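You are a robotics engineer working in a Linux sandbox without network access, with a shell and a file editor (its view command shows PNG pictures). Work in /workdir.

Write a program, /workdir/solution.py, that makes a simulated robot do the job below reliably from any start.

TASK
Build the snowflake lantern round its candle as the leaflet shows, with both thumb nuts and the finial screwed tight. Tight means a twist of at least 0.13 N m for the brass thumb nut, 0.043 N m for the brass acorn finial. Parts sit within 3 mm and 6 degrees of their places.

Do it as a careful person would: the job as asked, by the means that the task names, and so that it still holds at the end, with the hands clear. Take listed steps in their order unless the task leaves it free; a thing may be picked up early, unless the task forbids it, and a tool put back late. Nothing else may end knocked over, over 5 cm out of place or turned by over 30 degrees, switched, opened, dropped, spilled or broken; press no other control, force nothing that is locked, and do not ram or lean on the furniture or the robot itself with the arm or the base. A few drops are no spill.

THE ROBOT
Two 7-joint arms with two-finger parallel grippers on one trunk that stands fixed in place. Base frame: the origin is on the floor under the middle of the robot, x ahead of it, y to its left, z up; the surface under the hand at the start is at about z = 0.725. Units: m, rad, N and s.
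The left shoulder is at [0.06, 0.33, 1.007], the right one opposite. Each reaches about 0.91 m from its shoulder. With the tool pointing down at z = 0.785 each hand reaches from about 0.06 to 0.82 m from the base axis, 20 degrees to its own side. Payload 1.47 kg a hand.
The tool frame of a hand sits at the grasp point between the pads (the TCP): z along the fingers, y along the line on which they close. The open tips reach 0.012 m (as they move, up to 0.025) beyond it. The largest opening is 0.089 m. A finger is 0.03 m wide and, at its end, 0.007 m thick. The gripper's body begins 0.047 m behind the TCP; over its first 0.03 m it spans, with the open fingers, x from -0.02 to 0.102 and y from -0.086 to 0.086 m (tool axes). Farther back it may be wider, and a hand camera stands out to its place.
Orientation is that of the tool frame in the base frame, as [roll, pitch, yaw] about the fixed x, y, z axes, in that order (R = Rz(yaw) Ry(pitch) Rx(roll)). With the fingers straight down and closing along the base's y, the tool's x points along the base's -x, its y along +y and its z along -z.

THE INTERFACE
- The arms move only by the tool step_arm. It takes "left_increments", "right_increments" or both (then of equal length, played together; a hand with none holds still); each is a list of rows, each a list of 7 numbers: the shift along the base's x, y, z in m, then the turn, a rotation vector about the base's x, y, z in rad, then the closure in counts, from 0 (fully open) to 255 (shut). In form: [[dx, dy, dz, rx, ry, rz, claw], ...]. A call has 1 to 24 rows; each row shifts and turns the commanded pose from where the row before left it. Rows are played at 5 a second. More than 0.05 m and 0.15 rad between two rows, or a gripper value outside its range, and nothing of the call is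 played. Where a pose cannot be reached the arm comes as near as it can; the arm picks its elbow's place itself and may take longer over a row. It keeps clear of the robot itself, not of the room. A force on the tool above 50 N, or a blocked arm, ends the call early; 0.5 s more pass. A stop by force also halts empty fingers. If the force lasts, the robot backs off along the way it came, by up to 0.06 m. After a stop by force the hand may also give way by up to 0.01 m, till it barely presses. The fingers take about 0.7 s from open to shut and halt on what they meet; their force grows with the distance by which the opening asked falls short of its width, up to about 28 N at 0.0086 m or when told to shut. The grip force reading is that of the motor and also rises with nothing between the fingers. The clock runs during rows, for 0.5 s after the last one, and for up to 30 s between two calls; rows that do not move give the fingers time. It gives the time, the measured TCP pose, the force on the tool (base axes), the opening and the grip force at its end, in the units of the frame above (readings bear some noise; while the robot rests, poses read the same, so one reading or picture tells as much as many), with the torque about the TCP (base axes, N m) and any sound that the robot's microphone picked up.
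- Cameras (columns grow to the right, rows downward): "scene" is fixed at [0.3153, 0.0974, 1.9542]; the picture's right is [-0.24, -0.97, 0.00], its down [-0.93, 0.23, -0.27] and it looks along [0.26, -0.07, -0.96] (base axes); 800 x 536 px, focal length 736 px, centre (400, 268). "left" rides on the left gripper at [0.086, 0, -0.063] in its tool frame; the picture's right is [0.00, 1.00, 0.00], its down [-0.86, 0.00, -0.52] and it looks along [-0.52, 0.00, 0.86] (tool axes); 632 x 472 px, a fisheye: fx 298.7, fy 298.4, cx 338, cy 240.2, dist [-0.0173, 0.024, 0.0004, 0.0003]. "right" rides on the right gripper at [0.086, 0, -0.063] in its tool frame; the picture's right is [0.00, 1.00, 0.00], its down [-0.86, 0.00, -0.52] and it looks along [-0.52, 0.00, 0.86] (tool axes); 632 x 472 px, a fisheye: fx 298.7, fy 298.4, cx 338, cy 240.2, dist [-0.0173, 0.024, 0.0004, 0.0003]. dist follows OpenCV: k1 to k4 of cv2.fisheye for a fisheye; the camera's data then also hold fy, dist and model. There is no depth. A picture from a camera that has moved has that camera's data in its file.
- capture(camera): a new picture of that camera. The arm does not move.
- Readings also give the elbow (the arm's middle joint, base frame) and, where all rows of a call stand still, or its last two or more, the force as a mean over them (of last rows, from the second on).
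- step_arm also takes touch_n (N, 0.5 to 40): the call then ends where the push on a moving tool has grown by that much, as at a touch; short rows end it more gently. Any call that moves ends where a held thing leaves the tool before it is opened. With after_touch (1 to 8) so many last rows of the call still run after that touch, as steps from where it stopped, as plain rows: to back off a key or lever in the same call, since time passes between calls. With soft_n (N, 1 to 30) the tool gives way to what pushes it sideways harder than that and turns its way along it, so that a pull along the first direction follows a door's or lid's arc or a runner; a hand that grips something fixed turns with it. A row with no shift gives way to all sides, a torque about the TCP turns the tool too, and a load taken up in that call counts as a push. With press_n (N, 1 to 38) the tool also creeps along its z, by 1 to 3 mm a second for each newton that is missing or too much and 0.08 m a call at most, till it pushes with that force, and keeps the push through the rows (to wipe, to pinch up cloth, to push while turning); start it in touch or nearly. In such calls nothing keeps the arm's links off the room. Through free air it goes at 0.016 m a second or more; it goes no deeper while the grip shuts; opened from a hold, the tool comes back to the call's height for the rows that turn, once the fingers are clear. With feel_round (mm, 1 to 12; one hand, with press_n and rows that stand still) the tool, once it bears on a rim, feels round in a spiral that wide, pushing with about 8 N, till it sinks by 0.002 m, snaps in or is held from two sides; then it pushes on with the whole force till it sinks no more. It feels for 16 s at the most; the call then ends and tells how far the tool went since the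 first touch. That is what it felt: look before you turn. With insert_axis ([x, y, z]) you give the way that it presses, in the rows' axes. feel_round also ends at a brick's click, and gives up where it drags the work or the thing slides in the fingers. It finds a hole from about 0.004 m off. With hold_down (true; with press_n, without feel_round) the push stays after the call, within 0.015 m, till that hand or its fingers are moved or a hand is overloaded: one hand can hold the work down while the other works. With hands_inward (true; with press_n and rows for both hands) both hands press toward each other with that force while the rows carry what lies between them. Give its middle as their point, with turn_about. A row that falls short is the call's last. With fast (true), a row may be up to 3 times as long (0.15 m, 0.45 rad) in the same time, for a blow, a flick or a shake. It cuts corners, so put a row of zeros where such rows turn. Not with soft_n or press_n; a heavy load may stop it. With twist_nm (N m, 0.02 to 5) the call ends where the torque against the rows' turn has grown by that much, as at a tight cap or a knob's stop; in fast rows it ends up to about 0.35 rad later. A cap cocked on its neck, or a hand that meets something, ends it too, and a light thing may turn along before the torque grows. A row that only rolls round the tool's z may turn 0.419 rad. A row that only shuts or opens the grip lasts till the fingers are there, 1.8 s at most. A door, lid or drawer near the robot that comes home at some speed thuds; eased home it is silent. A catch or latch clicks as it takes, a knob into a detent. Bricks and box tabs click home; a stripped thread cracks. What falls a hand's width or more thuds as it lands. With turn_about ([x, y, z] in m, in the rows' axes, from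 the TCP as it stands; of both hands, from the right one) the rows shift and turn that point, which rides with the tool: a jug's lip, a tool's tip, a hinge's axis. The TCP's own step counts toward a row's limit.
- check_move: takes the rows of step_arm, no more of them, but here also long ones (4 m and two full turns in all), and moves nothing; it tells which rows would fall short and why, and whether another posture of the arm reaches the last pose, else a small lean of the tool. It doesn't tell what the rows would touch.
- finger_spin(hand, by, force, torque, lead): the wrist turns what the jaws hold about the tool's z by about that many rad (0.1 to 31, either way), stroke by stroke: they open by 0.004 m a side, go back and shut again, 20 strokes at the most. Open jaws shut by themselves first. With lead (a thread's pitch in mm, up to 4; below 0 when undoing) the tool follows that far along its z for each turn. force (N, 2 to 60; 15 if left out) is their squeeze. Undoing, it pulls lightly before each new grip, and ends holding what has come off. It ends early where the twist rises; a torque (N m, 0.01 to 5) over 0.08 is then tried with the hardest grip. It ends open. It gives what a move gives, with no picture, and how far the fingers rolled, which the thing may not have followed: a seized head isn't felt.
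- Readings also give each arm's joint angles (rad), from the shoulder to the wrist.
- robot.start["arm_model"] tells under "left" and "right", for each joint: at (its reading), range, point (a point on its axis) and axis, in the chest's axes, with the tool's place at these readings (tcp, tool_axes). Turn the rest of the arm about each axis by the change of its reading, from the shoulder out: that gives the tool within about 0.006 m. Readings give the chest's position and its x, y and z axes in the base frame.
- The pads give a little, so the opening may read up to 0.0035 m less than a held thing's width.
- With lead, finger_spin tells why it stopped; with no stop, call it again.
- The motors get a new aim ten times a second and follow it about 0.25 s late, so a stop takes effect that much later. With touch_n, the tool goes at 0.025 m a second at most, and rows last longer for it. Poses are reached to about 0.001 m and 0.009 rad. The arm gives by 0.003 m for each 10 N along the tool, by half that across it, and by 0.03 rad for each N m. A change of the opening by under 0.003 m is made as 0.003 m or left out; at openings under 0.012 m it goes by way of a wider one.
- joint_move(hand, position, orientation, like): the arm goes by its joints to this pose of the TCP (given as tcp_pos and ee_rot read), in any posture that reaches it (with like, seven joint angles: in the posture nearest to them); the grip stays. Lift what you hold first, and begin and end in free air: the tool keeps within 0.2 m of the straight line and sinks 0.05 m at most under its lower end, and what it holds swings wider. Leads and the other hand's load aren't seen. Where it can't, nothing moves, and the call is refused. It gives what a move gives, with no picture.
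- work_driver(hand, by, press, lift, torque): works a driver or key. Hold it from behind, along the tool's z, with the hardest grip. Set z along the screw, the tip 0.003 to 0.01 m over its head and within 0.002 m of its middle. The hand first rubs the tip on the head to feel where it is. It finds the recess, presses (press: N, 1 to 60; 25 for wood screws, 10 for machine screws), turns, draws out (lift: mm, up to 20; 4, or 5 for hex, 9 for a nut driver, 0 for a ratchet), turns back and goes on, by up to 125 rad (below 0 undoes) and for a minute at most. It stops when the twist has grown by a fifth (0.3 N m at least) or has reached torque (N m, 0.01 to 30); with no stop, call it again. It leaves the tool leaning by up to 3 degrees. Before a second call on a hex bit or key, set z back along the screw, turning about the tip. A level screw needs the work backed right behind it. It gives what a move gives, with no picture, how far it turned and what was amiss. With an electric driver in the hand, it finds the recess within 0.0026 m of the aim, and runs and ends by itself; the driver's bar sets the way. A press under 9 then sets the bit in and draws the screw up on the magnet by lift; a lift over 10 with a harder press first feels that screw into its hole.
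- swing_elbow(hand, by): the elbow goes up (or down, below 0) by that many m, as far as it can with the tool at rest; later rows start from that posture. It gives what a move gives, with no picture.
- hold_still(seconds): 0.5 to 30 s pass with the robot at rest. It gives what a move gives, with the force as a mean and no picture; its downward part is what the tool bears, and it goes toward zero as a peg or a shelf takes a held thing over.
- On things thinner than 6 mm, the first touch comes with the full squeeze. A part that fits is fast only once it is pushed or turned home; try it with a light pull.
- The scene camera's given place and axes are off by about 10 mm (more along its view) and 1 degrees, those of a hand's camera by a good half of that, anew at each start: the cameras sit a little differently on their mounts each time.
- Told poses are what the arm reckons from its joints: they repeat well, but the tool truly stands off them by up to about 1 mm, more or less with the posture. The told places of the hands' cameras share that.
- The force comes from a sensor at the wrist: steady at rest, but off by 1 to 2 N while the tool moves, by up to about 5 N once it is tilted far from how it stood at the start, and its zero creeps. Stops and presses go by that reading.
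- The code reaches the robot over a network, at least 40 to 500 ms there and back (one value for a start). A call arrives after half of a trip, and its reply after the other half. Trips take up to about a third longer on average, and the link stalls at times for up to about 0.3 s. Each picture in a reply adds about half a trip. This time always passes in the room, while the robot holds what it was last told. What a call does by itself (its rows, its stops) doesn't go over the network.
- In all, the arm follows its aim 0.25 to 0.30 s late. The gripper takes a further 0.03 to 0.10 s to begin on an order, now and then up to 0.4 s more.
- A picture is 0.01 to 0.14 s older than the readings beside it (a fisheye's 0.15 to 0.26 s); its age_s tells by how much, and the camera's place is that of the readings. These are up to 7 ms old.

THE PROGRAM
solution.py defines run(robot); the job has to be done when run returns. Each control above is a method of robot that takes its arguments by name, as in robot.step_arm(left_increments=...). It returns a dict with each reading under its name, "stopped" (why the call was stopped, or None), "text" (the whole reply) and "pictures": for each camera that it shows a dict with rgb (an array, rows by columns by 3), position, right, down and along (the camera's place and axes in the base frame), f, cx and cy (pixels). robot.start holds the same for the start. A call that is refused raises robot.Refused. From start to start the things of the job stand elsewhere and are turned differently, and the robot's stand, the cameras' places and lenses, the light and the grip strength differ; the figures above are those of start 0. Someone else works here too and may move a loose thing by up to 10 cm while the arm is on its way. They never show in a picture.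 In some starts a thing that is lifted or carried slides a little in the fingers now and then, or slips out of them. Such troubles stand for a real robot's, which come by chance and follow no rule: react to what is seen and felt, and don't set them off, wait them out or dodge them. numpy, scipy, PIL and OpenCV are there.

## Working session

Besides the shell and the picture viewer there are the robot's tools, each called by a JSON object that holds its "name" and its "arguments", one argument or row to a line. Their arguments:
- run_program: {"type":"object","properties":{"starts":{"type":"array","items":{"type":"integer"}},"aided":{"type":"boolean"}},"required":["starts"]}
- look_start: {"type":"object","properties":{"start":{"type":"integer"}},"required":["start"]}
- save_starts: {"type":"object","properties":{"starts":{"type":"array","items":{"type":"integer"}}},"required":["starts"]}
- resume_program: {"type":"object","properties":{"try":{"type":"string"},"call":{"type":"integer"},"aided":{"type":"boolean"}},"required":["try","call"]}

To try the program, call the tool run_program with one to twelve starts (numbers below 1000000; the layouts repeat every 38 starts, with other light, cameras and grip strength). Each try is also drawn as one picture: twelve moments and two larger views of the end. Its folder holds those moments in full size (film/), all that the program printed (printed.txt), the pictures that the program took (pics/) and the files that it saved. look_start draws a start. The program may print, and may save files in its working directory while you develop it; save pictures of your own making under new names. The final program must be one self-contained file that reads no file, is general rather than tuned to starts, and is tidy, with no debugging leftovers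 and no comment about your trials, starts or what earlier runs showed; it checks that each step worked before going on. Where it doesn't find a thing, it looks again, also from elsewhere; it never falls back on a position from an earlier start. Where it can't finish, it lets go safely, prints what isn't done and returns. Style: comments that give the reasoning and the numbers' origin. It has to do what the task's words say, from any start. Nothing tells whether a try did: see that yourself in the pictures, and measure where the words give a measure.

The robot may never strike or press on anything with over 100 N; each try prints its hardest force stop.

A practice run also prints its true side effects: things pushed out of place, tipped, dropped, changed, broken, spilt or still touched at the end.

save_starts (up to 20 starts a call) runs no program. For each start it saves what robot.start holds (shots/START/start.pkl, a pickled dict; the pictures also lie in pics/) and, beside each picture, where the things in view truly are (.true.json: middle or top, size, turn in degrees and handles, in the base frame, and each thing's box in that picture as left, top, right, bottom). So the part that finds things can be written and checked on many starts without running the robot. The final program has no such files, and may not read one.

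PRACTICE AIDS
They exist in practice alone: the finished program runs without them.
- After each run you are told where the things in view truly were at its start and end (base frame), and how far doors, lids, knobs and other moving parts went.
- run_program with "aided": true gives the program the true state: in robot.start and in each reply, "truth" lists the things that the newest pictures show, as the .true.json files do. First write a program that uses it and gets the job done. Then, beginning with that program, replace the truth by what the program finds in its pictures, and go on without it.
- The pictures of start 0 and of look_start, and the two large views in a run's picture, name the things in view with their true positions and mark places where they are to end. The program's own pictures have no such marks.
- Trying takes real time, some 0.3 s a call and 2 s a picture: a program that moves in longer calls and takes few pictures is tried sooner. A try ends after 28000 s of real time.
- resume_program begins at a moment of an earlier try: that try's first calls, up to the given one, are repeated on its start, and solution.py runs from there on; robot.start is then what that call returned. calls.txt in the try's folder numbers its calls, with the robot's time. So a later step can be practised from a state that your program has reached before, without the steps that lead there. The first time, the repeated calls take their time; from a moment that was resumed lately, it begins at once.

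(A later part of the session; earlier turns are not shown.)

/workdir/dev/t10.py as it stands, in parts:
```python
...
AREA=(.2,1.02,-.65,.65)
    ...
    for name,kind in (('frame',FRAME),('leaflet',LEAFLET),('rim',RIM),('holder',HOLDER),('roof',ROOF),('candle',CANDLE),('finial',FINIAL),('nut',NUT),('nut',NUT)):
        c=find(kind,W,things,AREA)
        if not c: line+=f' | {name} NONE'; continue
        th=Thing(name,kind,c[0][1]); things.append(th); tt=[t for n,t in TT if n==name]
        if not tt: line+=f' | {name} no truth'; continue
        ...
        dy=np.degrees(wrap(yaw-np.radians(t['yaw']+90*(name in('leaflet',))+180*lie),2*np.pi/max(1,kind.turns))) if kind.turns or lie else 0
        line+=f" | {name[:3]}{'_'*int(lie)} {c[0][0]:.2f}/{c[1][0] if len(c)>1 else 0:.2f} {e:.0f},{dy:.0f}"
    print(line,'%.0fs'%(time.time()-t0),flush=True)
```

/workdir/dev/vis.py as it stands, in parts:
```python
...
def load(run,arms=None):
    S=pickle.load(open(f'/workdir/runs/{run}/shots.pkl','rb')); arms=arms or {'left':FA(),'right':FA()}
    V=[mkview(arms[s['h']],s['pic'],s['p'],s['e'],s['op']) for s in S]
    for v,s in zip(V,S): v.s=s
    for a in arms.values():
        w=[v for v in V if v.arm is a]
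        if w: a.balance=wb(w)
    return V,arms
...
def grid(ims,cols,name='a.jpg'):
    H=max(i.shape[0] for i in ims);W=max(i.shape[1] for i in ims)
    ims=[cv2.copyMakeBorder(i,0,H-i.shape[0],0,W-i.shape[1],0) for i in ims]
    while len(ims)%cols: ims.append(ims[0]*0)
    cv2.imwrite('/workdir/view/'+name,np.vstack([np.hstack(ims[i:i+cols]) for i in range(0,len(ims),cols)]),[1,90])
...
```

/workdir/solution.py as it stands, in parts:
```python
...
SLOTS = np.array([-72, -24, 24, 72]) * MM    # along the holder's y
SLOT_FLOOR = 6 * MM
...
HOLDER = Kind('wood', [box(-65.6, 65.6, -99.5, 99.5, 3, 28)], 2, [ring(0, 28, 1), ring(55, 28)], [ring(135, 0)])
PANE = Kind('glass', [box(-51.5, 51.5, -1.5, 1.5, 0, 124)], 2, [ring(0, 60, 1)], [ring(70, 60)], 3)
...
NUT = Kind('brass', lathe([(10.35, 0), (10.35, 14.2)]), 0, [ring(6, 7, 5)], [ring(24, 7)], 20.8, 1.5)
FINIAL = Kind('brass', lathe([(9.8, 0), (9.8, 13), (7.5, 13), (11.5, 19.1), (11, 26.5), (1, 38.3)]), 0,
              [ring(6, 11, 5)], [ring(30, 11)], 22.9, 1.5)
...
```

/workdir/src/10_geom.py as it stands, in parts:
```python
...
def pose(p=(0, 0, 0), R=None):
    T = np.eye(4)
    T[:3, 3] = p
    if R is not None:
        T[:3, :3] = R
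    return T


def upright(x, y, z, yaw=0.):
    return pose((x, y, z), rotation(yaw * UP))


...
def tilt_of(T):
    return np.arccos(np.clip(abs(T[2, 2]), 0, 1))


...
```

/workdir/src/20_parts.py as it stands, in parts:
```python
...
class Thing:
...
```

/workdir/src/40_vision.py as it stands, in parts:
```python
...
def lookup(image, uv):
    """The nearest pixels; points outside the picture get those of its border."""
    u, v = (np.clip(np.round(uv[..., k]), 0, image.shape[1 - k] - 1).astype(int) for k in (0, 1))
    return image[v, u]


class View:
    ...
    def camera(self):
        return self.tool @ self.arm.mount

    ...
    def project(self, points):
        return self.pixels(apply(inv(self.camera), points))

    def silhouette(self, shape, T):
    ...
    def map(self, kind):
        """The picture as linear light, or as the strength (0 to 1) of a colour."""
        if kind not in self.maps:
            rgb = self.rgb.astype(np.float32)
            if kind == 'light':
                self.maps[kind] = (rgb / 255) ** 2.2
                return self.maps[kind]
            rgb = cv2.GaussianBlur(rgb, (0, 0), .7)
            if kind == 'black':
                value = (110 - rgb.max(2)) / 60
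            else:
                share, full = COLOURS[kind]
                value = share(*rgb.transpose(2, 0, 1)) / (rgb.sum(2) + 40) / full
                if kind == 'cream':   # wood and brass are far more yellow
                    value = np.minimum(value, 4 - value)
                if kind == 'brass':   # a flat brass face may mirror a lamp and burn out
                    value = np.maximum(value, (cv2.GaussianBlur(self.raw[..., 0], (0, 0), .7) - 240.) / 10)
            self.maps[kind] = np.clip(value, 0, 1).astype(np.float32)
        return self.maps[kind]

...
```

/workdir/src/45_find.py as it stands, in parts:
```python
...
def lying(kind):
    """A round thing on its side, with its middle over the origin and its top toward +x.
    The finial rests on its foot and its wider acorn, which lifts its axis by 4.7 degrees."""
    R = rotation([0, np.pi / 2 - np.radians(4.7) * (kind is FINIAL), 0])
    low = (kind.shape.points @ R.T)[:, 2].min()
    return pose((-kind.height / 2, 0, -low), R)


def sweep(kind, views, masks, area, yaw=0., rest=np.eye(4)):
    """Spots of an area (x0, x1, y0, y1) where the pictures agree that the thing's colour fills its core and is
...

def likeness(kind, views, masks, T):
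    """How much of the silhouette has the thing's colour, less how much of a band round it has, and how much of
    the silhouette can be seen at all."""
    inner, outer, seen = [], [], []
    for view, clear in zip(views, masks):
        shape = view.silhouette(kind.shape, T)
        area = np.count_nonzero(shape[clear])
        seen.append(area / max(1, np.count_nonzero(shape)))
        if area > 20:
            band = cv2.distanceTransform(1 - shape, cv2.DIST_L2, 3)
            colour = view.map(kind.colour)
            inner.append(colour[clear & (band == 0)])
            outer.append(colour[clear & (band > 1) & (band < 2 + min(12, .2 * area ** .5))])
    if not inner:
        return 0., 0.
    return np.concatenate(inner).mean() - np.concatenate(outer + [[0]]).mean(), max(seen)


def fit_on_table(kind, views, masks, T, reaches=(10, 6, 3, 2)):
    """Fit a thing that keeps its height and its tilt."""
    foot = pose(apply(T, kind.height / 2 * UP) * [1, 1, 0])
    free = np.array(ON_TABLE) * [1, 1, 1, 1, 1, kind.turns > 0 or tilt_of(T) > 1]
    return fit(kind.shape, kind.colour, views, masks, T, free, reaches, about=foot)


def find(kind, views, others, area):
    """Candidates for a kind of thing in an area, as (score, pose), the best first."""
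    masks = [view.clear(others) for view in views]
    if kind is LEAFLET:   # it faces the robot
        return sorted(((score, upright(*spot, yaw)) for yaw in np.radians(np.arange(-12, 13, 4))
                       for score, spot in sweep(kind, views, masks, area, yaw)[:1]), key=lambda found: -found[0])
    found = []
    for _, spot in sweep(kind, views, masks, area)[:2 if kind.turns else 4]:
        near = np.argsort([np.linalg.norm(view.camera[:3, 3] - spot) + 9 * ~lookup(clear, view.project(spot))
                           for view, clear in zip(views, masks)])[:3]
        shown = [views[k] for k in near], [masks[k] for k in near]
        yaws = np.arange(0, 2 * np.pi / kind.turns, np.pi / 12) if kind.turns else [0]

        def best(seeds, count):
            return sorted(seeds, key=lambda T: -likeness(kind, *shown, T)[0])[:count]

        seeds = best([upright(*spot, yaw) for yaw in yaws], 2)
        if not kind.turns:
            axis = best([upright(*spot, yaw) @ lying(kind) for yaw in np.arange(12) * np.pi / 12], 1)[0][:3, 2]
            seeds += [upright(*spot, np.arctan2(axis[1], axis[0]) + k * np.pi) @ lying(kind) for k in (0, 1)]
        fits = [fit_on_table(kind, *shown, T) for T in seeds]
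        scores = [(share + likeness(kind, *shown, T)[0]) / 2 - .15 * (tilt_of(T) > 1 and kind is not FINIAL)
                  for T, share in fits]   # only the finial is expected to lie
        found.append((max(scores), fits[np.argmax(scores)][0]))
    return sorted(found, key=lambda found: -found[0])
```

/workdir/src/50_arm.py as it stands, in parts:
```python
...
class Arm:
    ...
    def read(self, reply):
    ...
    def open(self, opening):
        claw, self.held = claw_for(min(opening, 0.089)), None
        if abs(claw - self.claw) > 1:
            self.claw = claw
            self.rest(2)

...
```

View /workdir/view/a.jpg

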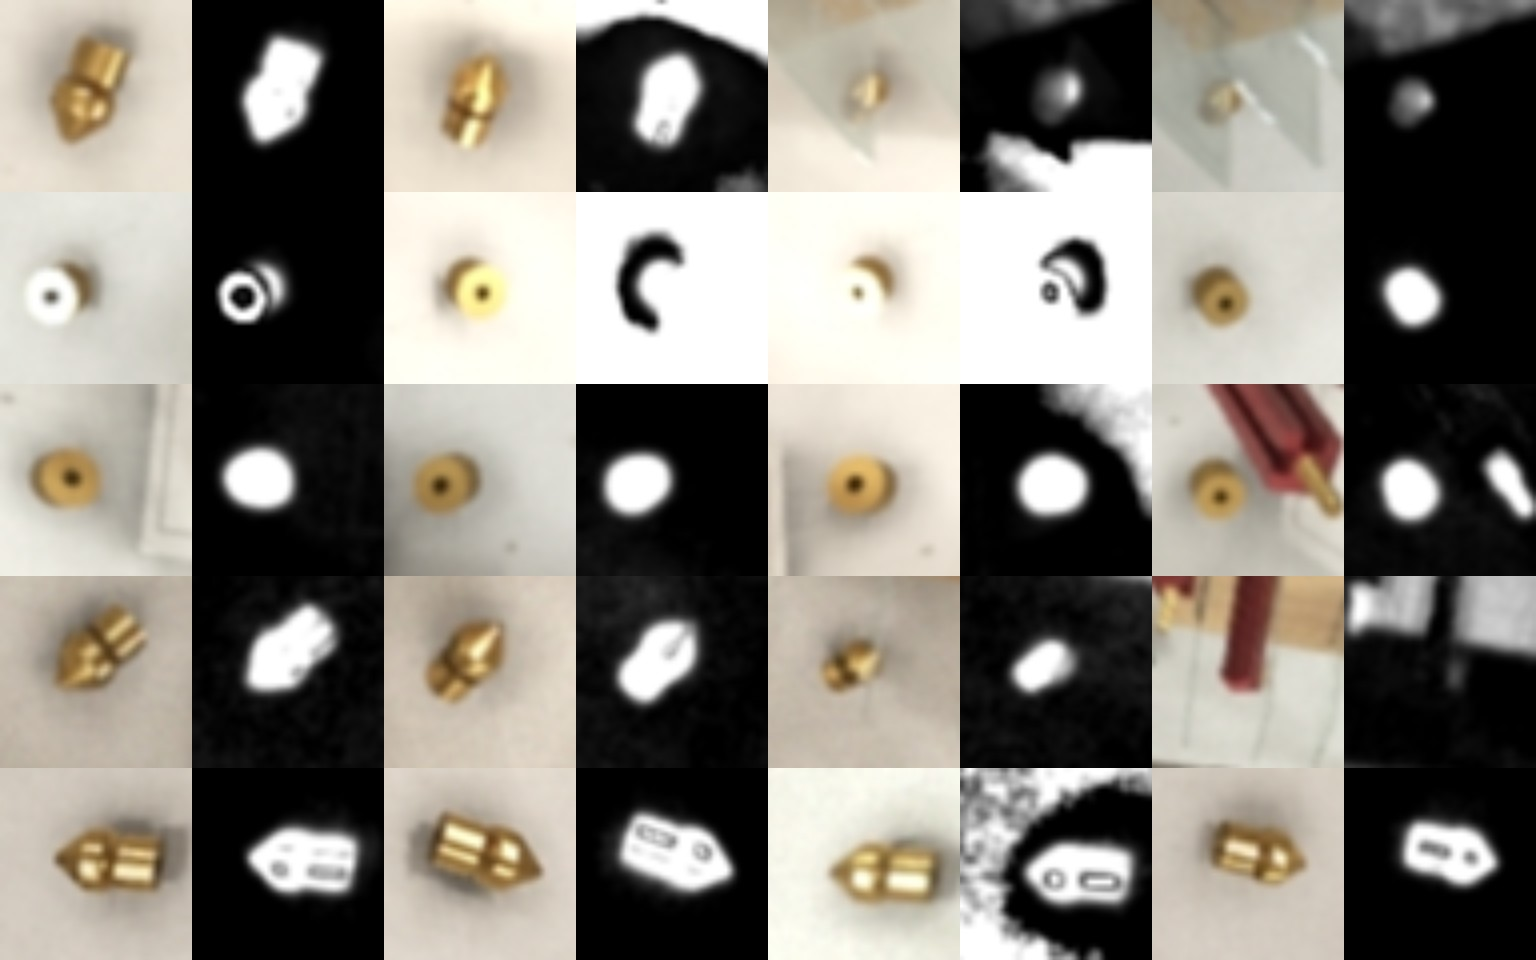

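```bash
cd /workdir && python - <<'E'
s=open('src/40_vision.py').read()
s=s.replace('''                if kind == 'brass':   # a flat brass face may mirror a lamp and burn out
                    value = np.maximum(value, (cv2.GaussianBlur(self.raw[..., 0], (0, 0), .7) - 240.) / 10)
''','''                if kind == 'brass':   # brass may mirror a lamp: a burnt-out patch, brighter than all round it
                    green = cv2.GaussianBlur(self.raw[..., 1], (0, 0), .7)
                    above = cv2.morphologyEx(green, cv2.MORPH_TOPHAT, np.ones((61, 61), np.uint8))
                    value = np.maximum(value, np.minimum(green - 243., above - 10.) / 8)
                    value = cv2.morphologyEx(value, cv2.MORPH_CLOSE, np.ones((5, 5), np.uint8))
''')
open('src/40_vision.py','w').write(s)
s=open('src/45_find.py').read()
a=s.index('def find(kind')
s=s[:a]+'''def identify(kind, views, masks, spot, lies):
    """The best pose for a kind of thing near a spot, and its score. lies: whether it is expected on its side."""
    near = np.argsort([np.linalg.norm(view.camera[:3, 3] - spot) + 9 * ~lookup(clear, view.project(spot))
                       for view, clear in zip(views, masks)])[:3]
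    shown = [views[k] for k in near], [masks[k] for k in near]

    def best(yaws, rest=np.eye(4)):
        return sorted(yaws, key=lambda yaw: -likeness(kind, *shown, upright(*spot, yaw) @ rest))

    if kind.turns:
        seeds = [upright(*spot, yaw) for yaw in best(np.arange(0, 2 * np.pi / kind.turns, np.pi / 12))[:2]]
    else:
        axis = best(np.arange(12) * np.pi / 12, lying(kind))[0]
        seeds = [upright(*spot)] + [upright(*spot, axis + flip) @ lying(kind) for flip in (0, np.pi)]
    fits = [fit_on_table(kind, *shown, T) for T in seeds]
    return max((((share + likeness(kind, *shown, T)) / 2 - .12 * ((tilt_of(T) > 1) != lies), T) for T, share in fits),
               key=lambda found: found[0])


def find(kind, views, others, area, lies=False):
    """The pose of a kind of thing in an area, or None. True things score 0.5 to 0.9, false ones under 0.4."""
    masks, found = [view.clear(others) for view in views], [(0., None)]
    if kind is LEAFLET:   # it faces the robot
        found += [(score + .2, upright(*spot, yaw)) for yaw in np.radians(np.arange(-12, 13, 4))
                  for score, spot in sweep(kind, views, masks, area, yaw)[:1]]
    else:
        for _, spot in sweep(kind, views, masks, area)[:2 if kind.turns else 4]:
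            score, T = identify(kind, views, masks, spot, lies)
            rival = {NUT: FINIAL, FINIAL: NUT}.get(kind)
            if not rival or identify(rival, views, masks, spot, rival is FINIAL)[0] < score + .05:
                found.append((score, T))
    score, T = max(found, key=lambda pair: pair[0])
    SCORES.append(sorted(f[0] for f in found)[::-1])
    return T if score > .45 else None


SCORES = []
'''
a=s.index('def likeness'); b=s.index('def fit_on_table')
s=s[:a]+'''def likeness(kind, views, masks, T):
    """How much of the silhouette has the thing's colour, less how much of a band round it has."""
    inner, outer = [[0.]], [[0.]]
    for view, clear in zip(views, masks):
        shape, colour = view.silhouette(kind.shape, T), view.map(kind.colour)
        band = cv2.distanceTransform(1 - shape, cv2.DIST_L2, 3)
        inner.append(colour[clear & (band == 0)])
        outer.append(colour[clear & (band > 1) & (band < 2 + min(12, .2 * len(inner[-1]) ** .5))])
    return np.concatenate(inner).mean() - np.concatenate(outer).mean()


'''+s[b:]
open('src/45_find.py','w').write(s)
s=open('dev/t10.py').read()
s=s.replace("c=find(kind,W,things,AREA)\n        if not c: line+=f' | {name} NONE'; continue\n        th=Thing(name,kind,c[0][1]); things.append(th);","c=find(kind,W,things,AREA,kind is FINIAL); S=SCORES[-1]+[0]\n        if c is None: line+=f' | {name} NONE {S[0]:.2f}'; continue\n        th=Thing(name,kind,c); things.append(th)\n        if kind is HOLDER: things+=[Thing('pane',PANE,c@pose((0,y,SLOT_FLOOR))) for y in SLOTS]\n       ")
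s=s.replace("{c[0][0]:.2f}/{c[1][0] if len(c)>1 else 0:.2f}","{S[0]:.2f}/{S[1]:.2f}")
open('dev/t10.py','w').write(s)
E
export OMP_NUM_THREADS=1; (python dev/t10.py 0 2 & python dev/t10.py 1 2; wait)
```

```text
_start0 | fra 0.81/0.33 1,1 | lea 0.65/0.62 5,0 | rim 0.79/0.15 3,-1 | hol 0.58/0.32 2,0 | roo 0.94/0.00 2,-0 | can 0.68/0.26 1,0 | fin_ 0.75/0.57 1,1 | nut 0.77/0.62 1,0 | nut 0.62/0.00 2,0 15s
_start2 | fra 0.93/0.34 1,0 | lea 0.67/0.65 4,1 | rim 0.91/0.20 0,0 | hol 0.61/0.41 1,0 | roo 0.76/0.00 1,-1 | can 0.83/0.26 1,0 | fin_ 0.86/0.00 1,0 | nut 0.86/0.78 1,0 | nut 0.78/0.00 1,0 16s
start41 | fra 0.87/0.36 1,-0 | lea 0.61/0.60 2,0 | rim 0.95/0.20 0,0 | hol 0.56/0.56 2,-0 | roo 0.74/0.00 3,-0 | can 0.70/0.21 0,0 | fin_ 0.75/0.00 1,1 | nut 0.77/0.72 0,0 | nut 0.72/0.00 1,0 14s
start43 | fra 0.86/0.36 1,1 | lea 0.69/0.65 2,0 | rim 0.90/0.21 2,0 | hol 0.69/0.46 0,-0 | roo 0.89/0.35 1,0 | can 0.68/0.27 1,0 | fin_ 0.79/0.00 1,2 | nut 0.84/0.82 0,0 | nut 0.82/0.00 1,0 14s
start47 | fra 0.82/0.39 1,-0 | lea 0.69/0.65 4,-1 | rim 0.84/0.20 3,0 | hol 0.63/0.38 1,0 | roo 0.84/0.00 2,-0 | can 0.68/0.33 1,0 | fin_ 0.80/0.41 1,-0 | nut 0.82/0.70 2,0 | nut 0.70/0.00 0,0 14s
start50 | fra 0.84/0.32 2,-0 | lea 0.70/0.66 2,0 | rim 0.69/0.20 2,0 | hol 0.58/0.37 2,0 | roo 0.84/0.00 2,1 | can 0.64/0.29 1,0 | fin_ 0.70/0.48 2,1 | nut 0.88/0.79 3,0 | nut 0.79/0.50 3,0 15s
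start51 | fra 0.86/0.34 1,0 | lea 0.69/0.63 2,0 | rim 0.81/0.19 1,0 | hol 0.54/0.35 3,-0 | roo 0.83/0.00 3,0 | can 0.71/0.24 2,0 | fin_ 0.79/0.52 3,-1 | nut 0.79/0.79 2,0 | nut 0.79/0.17 2,0 16s
start53 | fra 0.85/0.37 1,-1 | lea 0.62/0.58 7,-2 | rim 0.73/0.21 1,-0 | hol 0.66/0.28 1,0 | roo 0.82/0.00 1,-1 | can 0.63/0.63 1,0 | fin_ 0.84/0.16 2,0 | nut 0.77/0.64 3,0 | nut 0.64/0.00 2,0 18s
start56 | fra 0.85/0.30 1,-0 | lea 0.69/0.66 3,-2 | rim 0.85/0.17 1,0 | hol 0.65/0.00 2,-0 | roo 0.89/0.00 3,0 | can 0.58/0.58 1,0 | fin_ 0.89/0.35 2,-2 | nut 0.86/0.56 1,0 | nut 0.56/0.17 1,0 15s
start59 | fra 0.86/0.34 2,-0 | lea 0.67/0.65 4,-3 | rim 0.80/0.25 2,-0 | hol 0.73/0.00 1,0 | roo 0.79/0.00 1,1 | can 0.76/0.76 3,0 | fin_ 0.82/0.37 1,2 | nut 0.78/0.71 2,0 | nut 0.71/0.40 3,0 21s
start64 | fra 0.88/0.36 1,0 | lea 0.65/0.61 2,-1 | rim 0.84/0.26 3,-1 | hol 0.62/0.35 0,-0 | roo 0.80/0.00 0,-1 | can 0.71/0.29 1,0 | fin_ 0.80/0.00 1,-1 | nut 0.87/0.84 2,0 | nut 0.84/0.00 1,0 13s
start72 | fra 0.81/0.38 1,1 | lea 0.59/0.55 4,0 | rim 0.93/0.19 6,-0 | hol 0.60/0.38 3,0 | roo 0.83/0.00 4,0 | candle NONE 0.31 | fin_ 0.78/0.00 4,-1 | nut 0.80/0.68 2,0 | nut 0.68/0.26 1,0 10s
start67 | fra 0.92/0.31 1,0 | lea 0.68/0.64 4,0 | rim 0.89/0.22 1,-0 | hol 0.62/0.40 1,0 | roo 0.81/0.00 2,-0 | can 0.65/0.26 0,0 | fin_ 0.73/0.00 3,-1 | nut 0.88/0.78 1,0 | nut 0.78/0.00 1,0 18s
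start74 | fra 0.84/0.31 1,-1 | lea 0.67/0.65 4,0 | rim 0.71/0.20 1,0 | hol 0.59/0.37 2,1 | roo 0.92/0.00 1,0 | can 0.71/0.17 2,0 | fin_ 0.78/0.00 2,-0 | nut 0.76/0.74 0,0 | nut 0.74/0.00 1,0 14s
```

```bash
cd /workdir && for r in 009 010 011 012; do ls runs/${r}_start27/shots.pkl 2>/dev/null; python - <<E
exec(open('dev/vis.py').read())
try:
    V,_=load('${r}_start27'); print([(k,v.s['h'][0],np.round(v.s['p'],3).tolist(),v.opening) for k,v in enumerate(V)])
except Exception as e: print(e)
E
done
```

```text
runs/009_start27/shots.pkl
[(0, 'r', [0.647, -0.204, 0.812], 0.0889), (1, 'r', [0.647, -0.204, 0.812], 0.0499), (2, 'r', [0.461, 0.0, 1.0], 0.0499), (3, 'r', [0.461, 0.001, 0.84], 0.0499), (4, 'l', [0.461, 0.299, 0.9], 0.0889), (5, 'l', [0.461, 0.299, 0.9], 0.0889), (6, 'r', [0.461, 0.0, 0.975], 0.0601), (7, 'l', [0.36, -0.001, 1.0], 0.0889), (8, 'l', [0.36, -0.0, 1.0], 0.0889), (9, 'l', [0.36, -0.0, 1.0], 0.0889), (10, 'l', [0.36, -0.001, 1.0], 0.0889), (11, 'l', [0.36, -0.0, 1.0], 0.0889), (12, 'l', [0.36, -0.0, 1.0], 0.0889)]
runs/010_start27/shots.pkl
[(0, 'l', [0.411, -0.022, 1.004], 0.0029), (1, 'l', [0.412, -0.023, 0.875], 0.0029), (2, 'l', [0.411, -0.023, 0.934], 0.0187), (3, 'l', [0.484, -0.05, 1.004], 0.0029), (4, 'l', [0.484, -0.05, 0.874], 0.0029), (5, 'l', [0.484, -0.05, 0.933], 0.0187), (6, 'l', [0.512, 0.025, 1.004], 0.0029), (7, 'l', [0.512, 0.025, 0.874], 0.0029), (8, 'l', [0.511, 0.024, 0.933], 0.0187)]
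runs/011_start27/shots.pkl
[(0, 'l', [0.437, 0.052, 1.004], 0.0029), (1, 'l', [0.438, 0.051, 0.874], 0.0029), (2, 'l', [0.438, 0.052, 0.933], 0.0187), (3, 'r', [0.654, -0.389, 0.752], 0.0507), (4, 'r', [0.654, -0.389, 0.752], 0.0307), (5, 'r', [0.653, -0.39, 0.782], 0.0307), (6, 'r', [0.439, 0.052, 0.928], 0.0307), (7, 'r', [0.439, 0.052, 0.898], 0.0307), (8, 'r', [0.439, 0.051, 0.958], 0.0452), (9, 'r', [0.382, -0.139, 0.754], 0.0208), (10, 'r', [0.433, -0.074, 0.928], 0.0208), (11, 'r', [0.433, -0.074, 0.924], 0.0208), (12, 'r', [0.435, -0.076, 0.923], 0.0143), (13, 'r', [0.429, -0.076, 0.923], 0.0), (14, 'r', [0.429, -0.076, 0.923], 0.0), (15, 'r', [0.708, -0.049, 0.763], 0.0)]
runs/012_start27/shots.pkl
[(0, 'r', [0.433, -0.074, 0.928], 0.0208), (1, 'r', [0.434, -0.075, 0.918], 0.0208)]
```

```bash
cd /workdir && python - <<'E'
exec(open('dev/vis.py').read())
V,_=load('010_start27'); V2,_=load('011_start27')
ims=[cv2.resize(v.raw[90:440,238:438,::-1],None,fx=2,fy=2,interpolation=cv2.INTER_CUBIC) for v in (V[0],V[3],V[6],V2[0])]
ims+=[cv2.resize(v.raw[90:440,238:438,::-1],None,fx=2,fy=2,interpolation=cv2.INTER_CUBIC) for v in (V[1],V[2],V[8],V2[2])]
grid(ims,4)
E
```

```text
(no output)
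```

View /workdir/view/a.jpg

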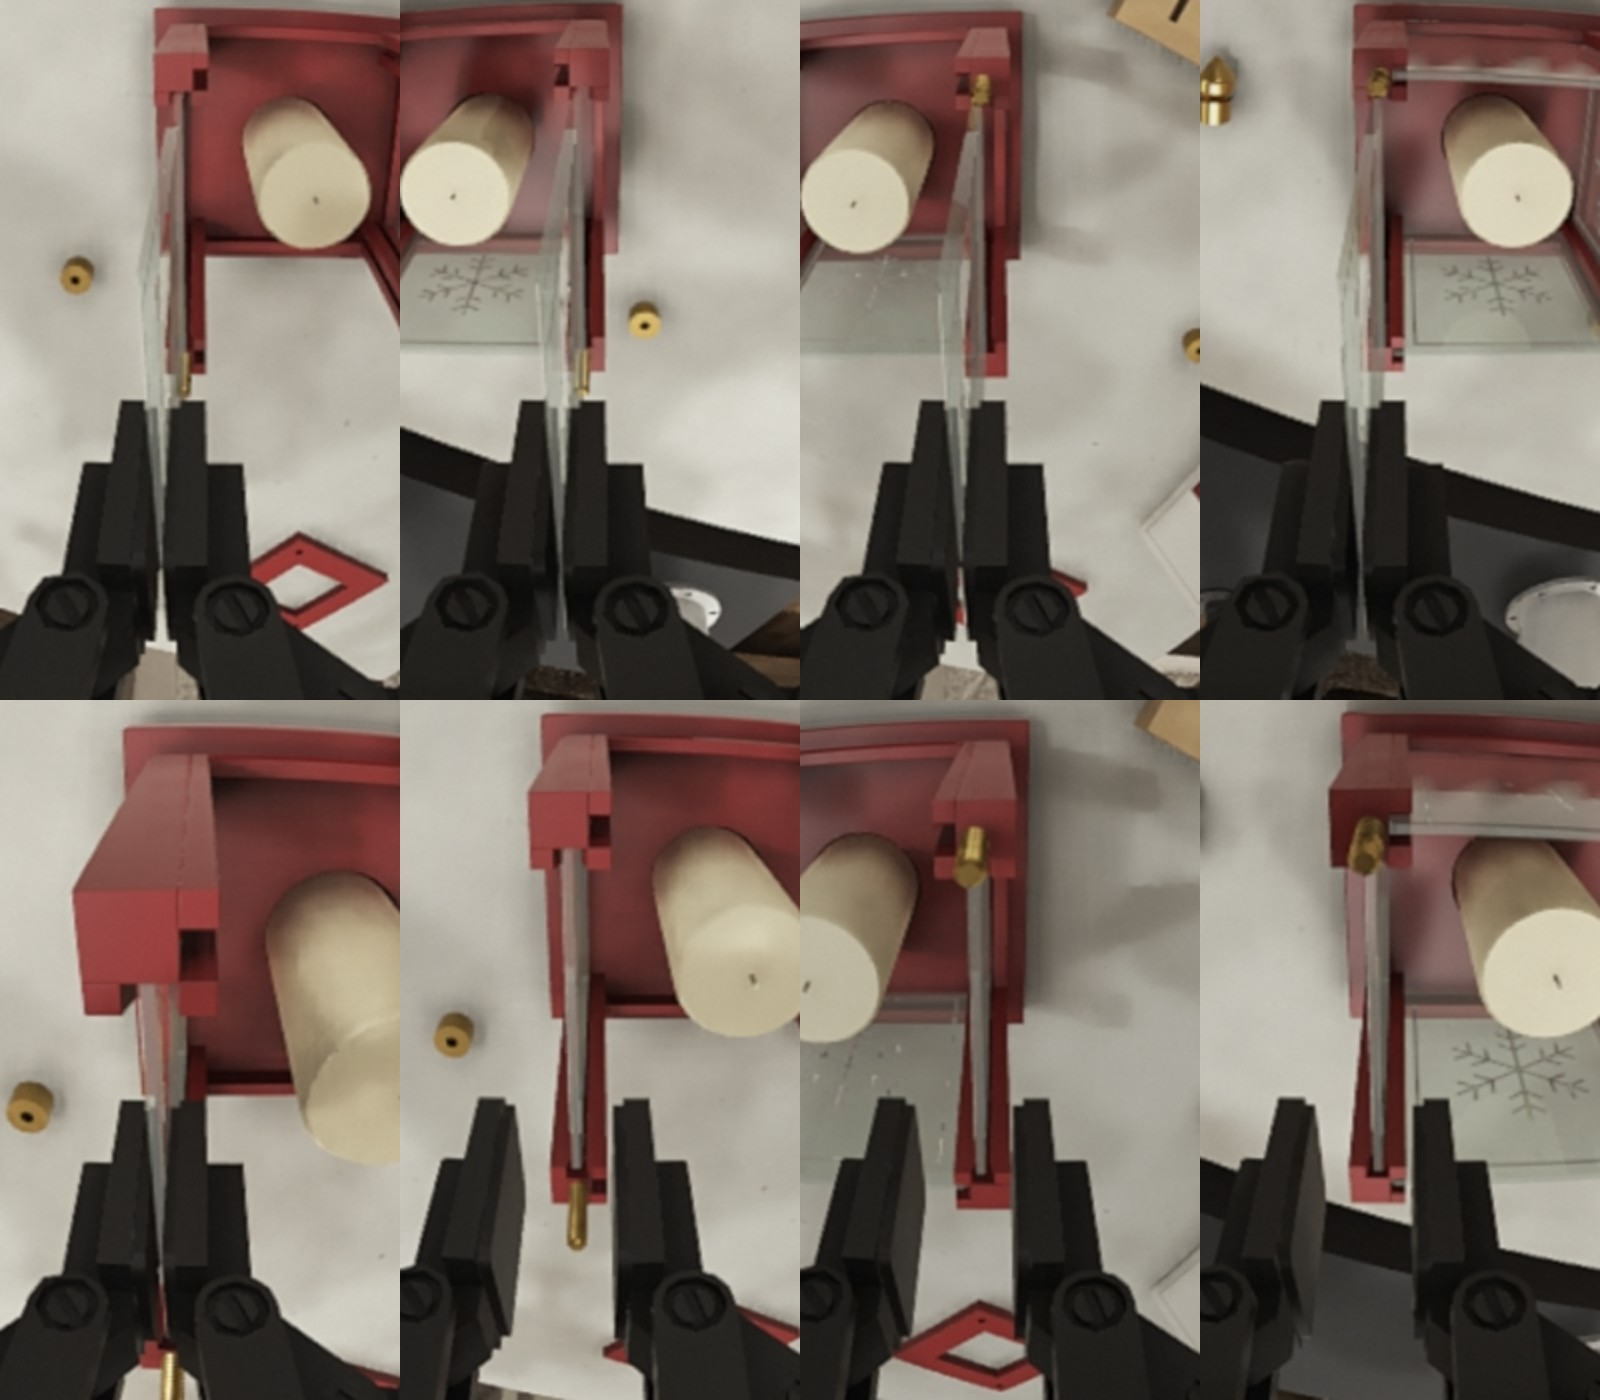

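```bash
cd /workdir && for r in 015 016 017 018; do echo "== $r"; sed -n '/^def run/,$p' runs/${r}_start27/solution.py | cut -c1-260; cut -c1-260 runs/${r}_start27/printed.txt | head -24; done
```

```text
== 015
def run(robot):
    A = Arm(robot,'right'); L = Arm(robot,'left')
    T=T2([.35,.3,.83],-1.57,-np.radians(53.8)); L.go(T2([.35,.3,.83],np.radians(195),.55)); L.go(T); L.still(); L.snap('s0'); tr(robot,('ial',))
    L.by([0,0,-.055]); L.by([0,0,-.04],step=.002,touch_n=3); L.still(); L.show('down'); tr(robot,('ial',)); L.snap('s1')
    L.grip(claw(.04)); L.still(); L.by(-.06*L.cmd[:3,2],step=.01); L.still(); tr(robot,('ial',))
    c=truth(robot,'finial')[0]['centre']
    L.by([0,0,.05]); L.grip(claw(.05)); T=T2([c[0],c[1],.725+.0254+.012],-1.57); L.go(shifted(T,[0,0,.06])); L.go(T,step=.01,touch_n=4); L.still(); L.snap('g0'); L.grip(255); L.still(); L.show('grip'); L.snap('g1')
    T=T2([.461,.001,.947+.0374+.004],-1.57); over(L,T,1.02); L.go(T); L.still(); L.snap('g2')
    L.by([0,0,-.018],step=.001,touch_n=3); L.show('on'); tr(robot,('ial','oof'))
    if L.T[2,3]>.982: feel(robot,L,press_n=5,feel_round=3)
    tr(robot,('ial','oof'))
    for i in range(3):
        r=spin(robot,L,by=31,lead=1.0,torque=.07); tr(robot,('ial','oof'))
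        if r['stopped']: break
    L.snap('done'); L.by([0,0,.06]); L.still(); L.snap('up')
[('inial', [0.349, 0.317, 0.822], -92.0, 1)]
NO WAY [0.35  0.3   0.735] (np.float64(-1.57), array([ 9.38986840e-01,  7.47740539e-04, -0.00000000e+00]))
== 016
def run(robot):
    A = Arm(robot,'right'); L = Arm(robot,'left')
    T=T2([.35,.3,.83],-1.57,-np.radians(53.8)); L.go(T2([.35,.3,.83],np.radians(195),.55)); L.go(T); L.still(); L.snap('s0'); tr(robot,('ial',))
    L.go(T2([.40,.3,.775],-2.0,-np.radians(53.8))); print(L.q); L.by([0,0,-.03],step=.002,touch_n=3); L.still(); L.show('down'); tr(robot,('ial',)); L.snap('s1')
    L.grip(claw(.04)); L.still(); L.by(-.06*L.cmd[:3,2],step=.01); L.still(); tr(robot,('ial',))
    c=truth(robot,'finial')[0]['centre']
    L.by([0,0,.05]); L.grip(claw(.05)); T=T2([c[0],c[1],.725+.0254+.012],-1.57); L.go(shifted(T,[0,0,.06])); L.go(T,step=.01,touch_n=4); L.still(); L.snap('g0'); L.grip(255); L.still(); L.show('grip'); L.snap('g1')
    T=T2([.461,.001,.947+.0374+.004],-1.57); over(L,T,1.02); L.go(T); L.still(); L.snap('g2')
    L.by([0,0,-.018],step=.001,touch_n=3); L.show('on'); tr(robot,('ial','oof'))
    if L.T[2,3]>.982: feel(robot,L,press_n=5,feel_round=3)
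    tr(robot,('ial','oof'))
    for i in range(3):
        r=spin(robot,L,by=31,lead=1.0,torque=.07); tr(robot,('ial','oof'))
        if r['stopped']: break
    L.snap('done'); L.by([0,0,.06]); L.still(); L.snap('up')
[('inial', [0.349, 0.316, 0.822], -92.0, 1)]
[-0.143  0.305  0.719  2.59  -1.332  1.189  2.834]
STOP stopped in row 14 (left hand):
down l 801.5 [399.  300.4 752.7] e [0. 0. 0.] F [-0.2 -0.2  0.4] M [-0.01 -0.01 -0.02] op 0.0229 27.4
[('inial', [0.406, 0.316, 0.744], -116.0, 1)]
[('inial', [0.406, 0.315, 0.744], -116.0, 0)]
grip l 821.8 [406.6 314.1 761.9] e [ 0.6 -0.9 -0.5] F [-0.3 -0.3  0.5] M [ 0.03 -0.05 -0.01] op 0.0229 28.2
STOP stopped in row 8 (left hand): 
on l 833.2 [ 4.621e+02 -8.000e-01  9.834e+02] e [0. 0. 0.] F [-0.7  0.   0. ] M [ 0.02 -0.01 -0.01] op 0.0229 28.0 stopped in row 8 (left hand): the force on the tool changed by as much as was asked; the commanded pose now lies on the row's line, as far along 
[(' roof', [0.461, 0.001, 0.911], -65.0, 0), ('inial', [0.462, 0.001, 0.965], -116.0, 0)]
feel l 841.4 [4.594e+02 6.000e-01 9.802e+02] e [0. 0. 0.] F [ 2.4 -1.3 -0.2] M [ 0.04 -0.08 -0.02] op 0.0229 27.9 the left tool went since the first touch: [-0.003, 0.0016, -0.0032] stopped in row 5 (left hand): it sank and bears again, or is held from two sid
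[(' roof', [0.46, 0.001, 0.912], -65.0, 1), ('inial', [0.459, 0.002, 0.962], -116.0, 1)]
spin l 903.5 [4.607e+02 4.000e-01 9.781e+02] e [0. 0. 0.] F [-0.1 -0.3 -0.1] M [ 0.02 -0.02 -0.01] op 0.0343 0.2 fingers rolled: 21.118 strokes: 7
[(' roof', [0.46, 0.001, 0.911], -65.0, 0), ('inial', [0.46, 0.001, 0.958], 112.0, 0)]
spin l 978.0 [461.6   1.7 975.2] e [0. 0. 0.] F [ 0.3 -0.5  0.1] M [ 0.05  0.03 -0.01] op 0.0343 0.1 fingers rolled: 16.284 strokes: 8 stopped: the twist at the wrist rose to the torque asked for
[(' roof', [0.461, 0.001, 0.911], -64.0, 0), ('inial', [0.461, 0.001, 0.955], -110.0, 0)]
== 017
def run(robot):
    A = Arm(robot,'right'); L = Arm(robot,'left')
    L.claw=claw(.04); L.go(T2([.461,.001,.9752],-1.2)); L.grip(255); L.still(); L.show('g')
    print([t['name'] for t in truth(robot,'')])
    ramp(robot,L,1,20,.03)
    L.grip(claw(.04)); L.by([0,0,.05])
    L.go(T2([.488,.075,.96],-1.2)); L.go(T2([.488,.075,.912],-1.2),step=.01,touch_n=4); L.grip(255); L.still(); L.show('g')
    ramp(robot,L,1,20,.03)
g l 988.9 [461.7   1.3 973.7] e [ 0.7  0.3 -1.5] F [ 0.9 -0.4  0.8] M [0.09 0.02 0.  ] op 0.0229 28.4
['red lantern frame', 'red top rim', 'green lantern roof', 'brass thumb nut', 'brass thumb nut', 'brass acorn finial', 'pane holder', 'snowflake lantern leaflet']
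0.06 0.05 0.06 0.06 [-155.0, -66.0, 20.0, 135.0, -117.0] 0.13 0.10 0.13 0.17 [-155.0, -66.0, 20.0, 135.0, -117.0] 0.20 0.24 0.27 0.30 [-155.0, -66.0, 20.0, 135.0, -118.0] 0.25 0.24 0.22 0.18 [-155.0, -66.0, 20.0, 135.0, -118.0] 0.17 0.14 0.12 0.13 [-155.0, -66
STOP stopped in row 5 (left hand): 
g l 1038.4 [488.4  76.8 915.7] e [-0.2  0.5  1.9] F [-1.9  2.   3.8] M [ 0.11  0.08 -0.04] op 0.0208 28.0
0.11 0.15 0.09 0.07 [-155.0, -66.0, 19.0, 134.0, -118.0] 0.11 0.06 0.08 0.04 [-155.0, -66.0, 19.0, 134.0, -118.0] 0.12 0.13 0.16 0.18 [-155.0, -66.0, 19.0, 134.0, -118.0] 0.20 0.20 0.20 0.20 [-155.0, -66.0, 18.0, 134.0, -118.0] 0.17 0.17 0.15 0.17 [-155.0, -66
== 018
def run(robot):
    A = Arm(robot,'right'); L = Arm(robot,'left')
    L.claw=claw(.04); L.go(T2([.461,.001,.99],-1.2)); L.go(T2([.461,.001,.9752],-1.2)); L.grip(255); L.still(); L.show('g')
    print([t['name'] for t in truth(robot,'')])
    ramp(robot,L,-1,20,.02)
    L.grip(claw(.04)); L.by([0,0,.05])
    L.go(T2([.488,.075,.96],-1.2)); L.go(T2([.488,.075,.914],-1.2),step=.01); L.grip(255); L.still(); L.show('g')
    ramp(robot,L,-1,20,.02)
g l 989.8 [461.2   2.1 975.9] e [0.2 1.1 0.7] F [ 0.9 -0.3  0.3] M [ 0.03  0.05 -0.01] op 0.0229 27.9
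['red lantern frame', 'snowflake pane', 'red top rim', 'green lantern roof', 'brass thumb nut', 'brass thumb nut', 'brass acorn finial', 'pane holder', 'snowflake lantern leaflet']
-0.05 -0.05 [-64.0, -108.0] -0.03 -0.05 [-64.0, -106.0] -0.03 -0.03 [-64.0, -103.0] -0.03 -0.03 [-64.0, -101.0] -0.02 -0.03 [-64.0, -99.0] -0.01 -0.01 [-64.0, -97.0] -0.02 -0.01 [-64.0, -94.0] -0.01 0.00 [-64.0, -92.0] 0.00 0.00 [-64.0, -90.0] 0.01 0.02 [-64.0
NO WAY [4.6100e-01 1.0000e-03 1.0252e+00] (np.float64(-0.8000000000000002), array([ 0., -0.,  0.]))
```

```bash
cd /workdir && for r in 013 014; do echo "== $r"; sed -n '/^def run/,$p' runs/${r}_start27/solution.py | grep -n -i -A8 "finial" | cut -c1-260|head -20; cut -c1-220 runs/${r}_start27/printed.txt | tail -14; done; sed -n '/^def spin/,/^def run/p' runs/016_start27/solution.py | cut -c1-250 | head -20
```

```text
== 013
STOP stopped in row 6 (right hand):
touch r 422.2 [435.1 -73.1 923.6] e [0. 0. 0.] F [-0.7  0.2 -0.1] M [-0.01 -0.13  0.  ] op 0.0208 27.7 stopped in row 6 (right hand): the force on the tool changed by as much as was asked; the commanded pose now lies on 
[('frame', [0.462, 0.001, 0.81], -155.0, 0), ('b nut', [0.708, -0.049, 0.732], 71.0, 0), ('b nut', [0.435, -0.072, 0.902], 155.0, 0)]
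feel r 426.4 [433.2 -75.  917.7] e [0. 0. 0.] F [-0.6  0.3  0.3] M [-0.01 -0.11 -0.03] op 0.0208 28.2 the right tool went since the first touch: [-0.0019, -0.002, -0.006] stopped in row 5 (right hand): it sank and bears 
[('frame', [0.461, 0.0, 0.81], -156.0, 0), ('b nut', [0.708, -0.049, 0.732], 71.0, 0), ('b nut', [0.433, -0.074, 0.896], 156.0, 0)]
still r 428.6 [433.2 -75.  917.7] e [0. 0. 0.] F [-0.5  0.3 -0.2] M [-0.01 -0.11 -0.02] op 0.0208 27.7
spin r 488.7 [433.4 -74.9 914.3] e [0. 0. 0.] F [-1.   0.1 -0.3] M [-0.02 -0.15 -0.01] op 0.032 0.0 fingers rolled: 19.373 strokes: 7
[('frame', [0.461, 0.0, 0.81], -156.0, 0), ('b nut', [0.708, -0.049, 0.732], 71.0, 0), ('b nut', [0.433, -0.075, 0.893], 125.0, 0)]
spin r 565.1 [433.1 -75.7 910.4] e [0. 0. 0.] F [-0.9  0.2 -0.2] M [-0.01 -0.15  0.  ] op 0.0317 0.1 fingers rolled: 17.977 strokes: 8 stopped: the twist at the wrist rose to the torque asked for
[('frame', [0.461, -0.001, 0.81], -156.0, 0), ('b nut', [0.708, -0.049, 0.732], 71.0, 0), ('b nut', [0.433, -0.076, 0.89], 134.0, 0)]
== 014
15:    # finial: tip heading 15 deg
16-    h=np.radians(15); c=np.array([.424,.154,.737])
17-    for yw in (h,): 
18-        G=T2(c,h+np.pi,.55); G=shifted(G,-.012*G[:3,2]+[0,0,.002])
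19-        over(L,G,1.0); L.go(shifted(G,[0,0,.03])); L.go(G,step=.005,touch_n=4); L.still(); L.show('at'); L.snap('f0')
20-        L.grip(255); L.still(); L.show('fin'); L.snap('f1')
21-        L.by([0,0,.08]); L.still(); L.snap('f2'); tr(robot,('ial',))
nut r 586.2 [707.9 -49.7 754.3] e [-0.1 -0.7  0.9] F [-0.7  0.  -0.4] M [-0.01 -0.12  0.  ] op 0.0208 27.7
STOP stopped in row 15 (right hand)
nut on r 598.9 [488.3  72.7 918.2] e [0. 0. 0.] F [-0.9 -0.1  0.1] M [ 0.03 -0.16  0.01] op 0.0208 27.8 stopped in row 15 (right hand): the force on the tool changed by as much as was asked; the commanded pose now lies o
spin r 659.0 [488.8  73.7 916.8] e [0. 0. 0.] F [-0.7  0.  -0.2] M [ 0.   -0.13  0.  ] op 0.0317 0.0 fingers rolled: 19.373 strokes: 7
spin r 734.7 [488.6  74.4 913.7] e [0. 0. 0.] F [-0.7  0.  -0.2] M [ 0.01 -0.11 -0.01] op 0.0317 0.0 fingers rolled: 17.994 strokes: 8 stopped: the twist at the wrist rose to the torque asked for
[('frame', [0.461, 0.0, 0.81], -155.0, 0), ('b nut', [0.488, 0.075, 0.89], 20.0, 0), ('b nut', [0.434, -0.074, 0.89], 135.0, 0)]
roof l 754.1 [689.8 341.  789.6] e [-0.2  0.   0.1] F [ 0.1 -0.7  0.2] M [ 0.1  -0.02 -0.01] op 0.0359 28.2
STOP stopped in row 11 (left hand):
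roof in l 767.5 [ 4.606e+02 -8.000e-01  9.446e+02] e [-0.5 -0.7  0.6] F [ 1.1  0.9 -1. ] M [ 0.07 -0.13  0.05] op 0.0359 28.4
[('frame', [0.461, 0.0, 0.81], -155.0, 0), (' roof', [0.461, 0.001, 0.911], -65.0, 0)]
STOP stopped in row 7 (left hand): 
at l 779.7 [429.5 155.  751.9] e [-0.1 -0.1  0. ] F [ 0.1 -0.3  0.5] M [ 0.02 -0.04 -0.03] op 0.0551 0.3
fin l 782.8 [431.2 155.3 754.7] e [1.6 0.2 2.8] F [0.2 0.4 7.5] M [ 0.05 -0.06 -0.02] op 0.0229 28.4
[('inial', [0.423, 0.153, 0.814], 177.0, 85)]
def spin(robot,A,**kw):
    r=robot.finger_spin(hand=A.h,**kw); A.sync(r); A.cmd=A.T.copy(); A.claw=claw(A.op); A.show('spin'); return r
def run(robot):
```

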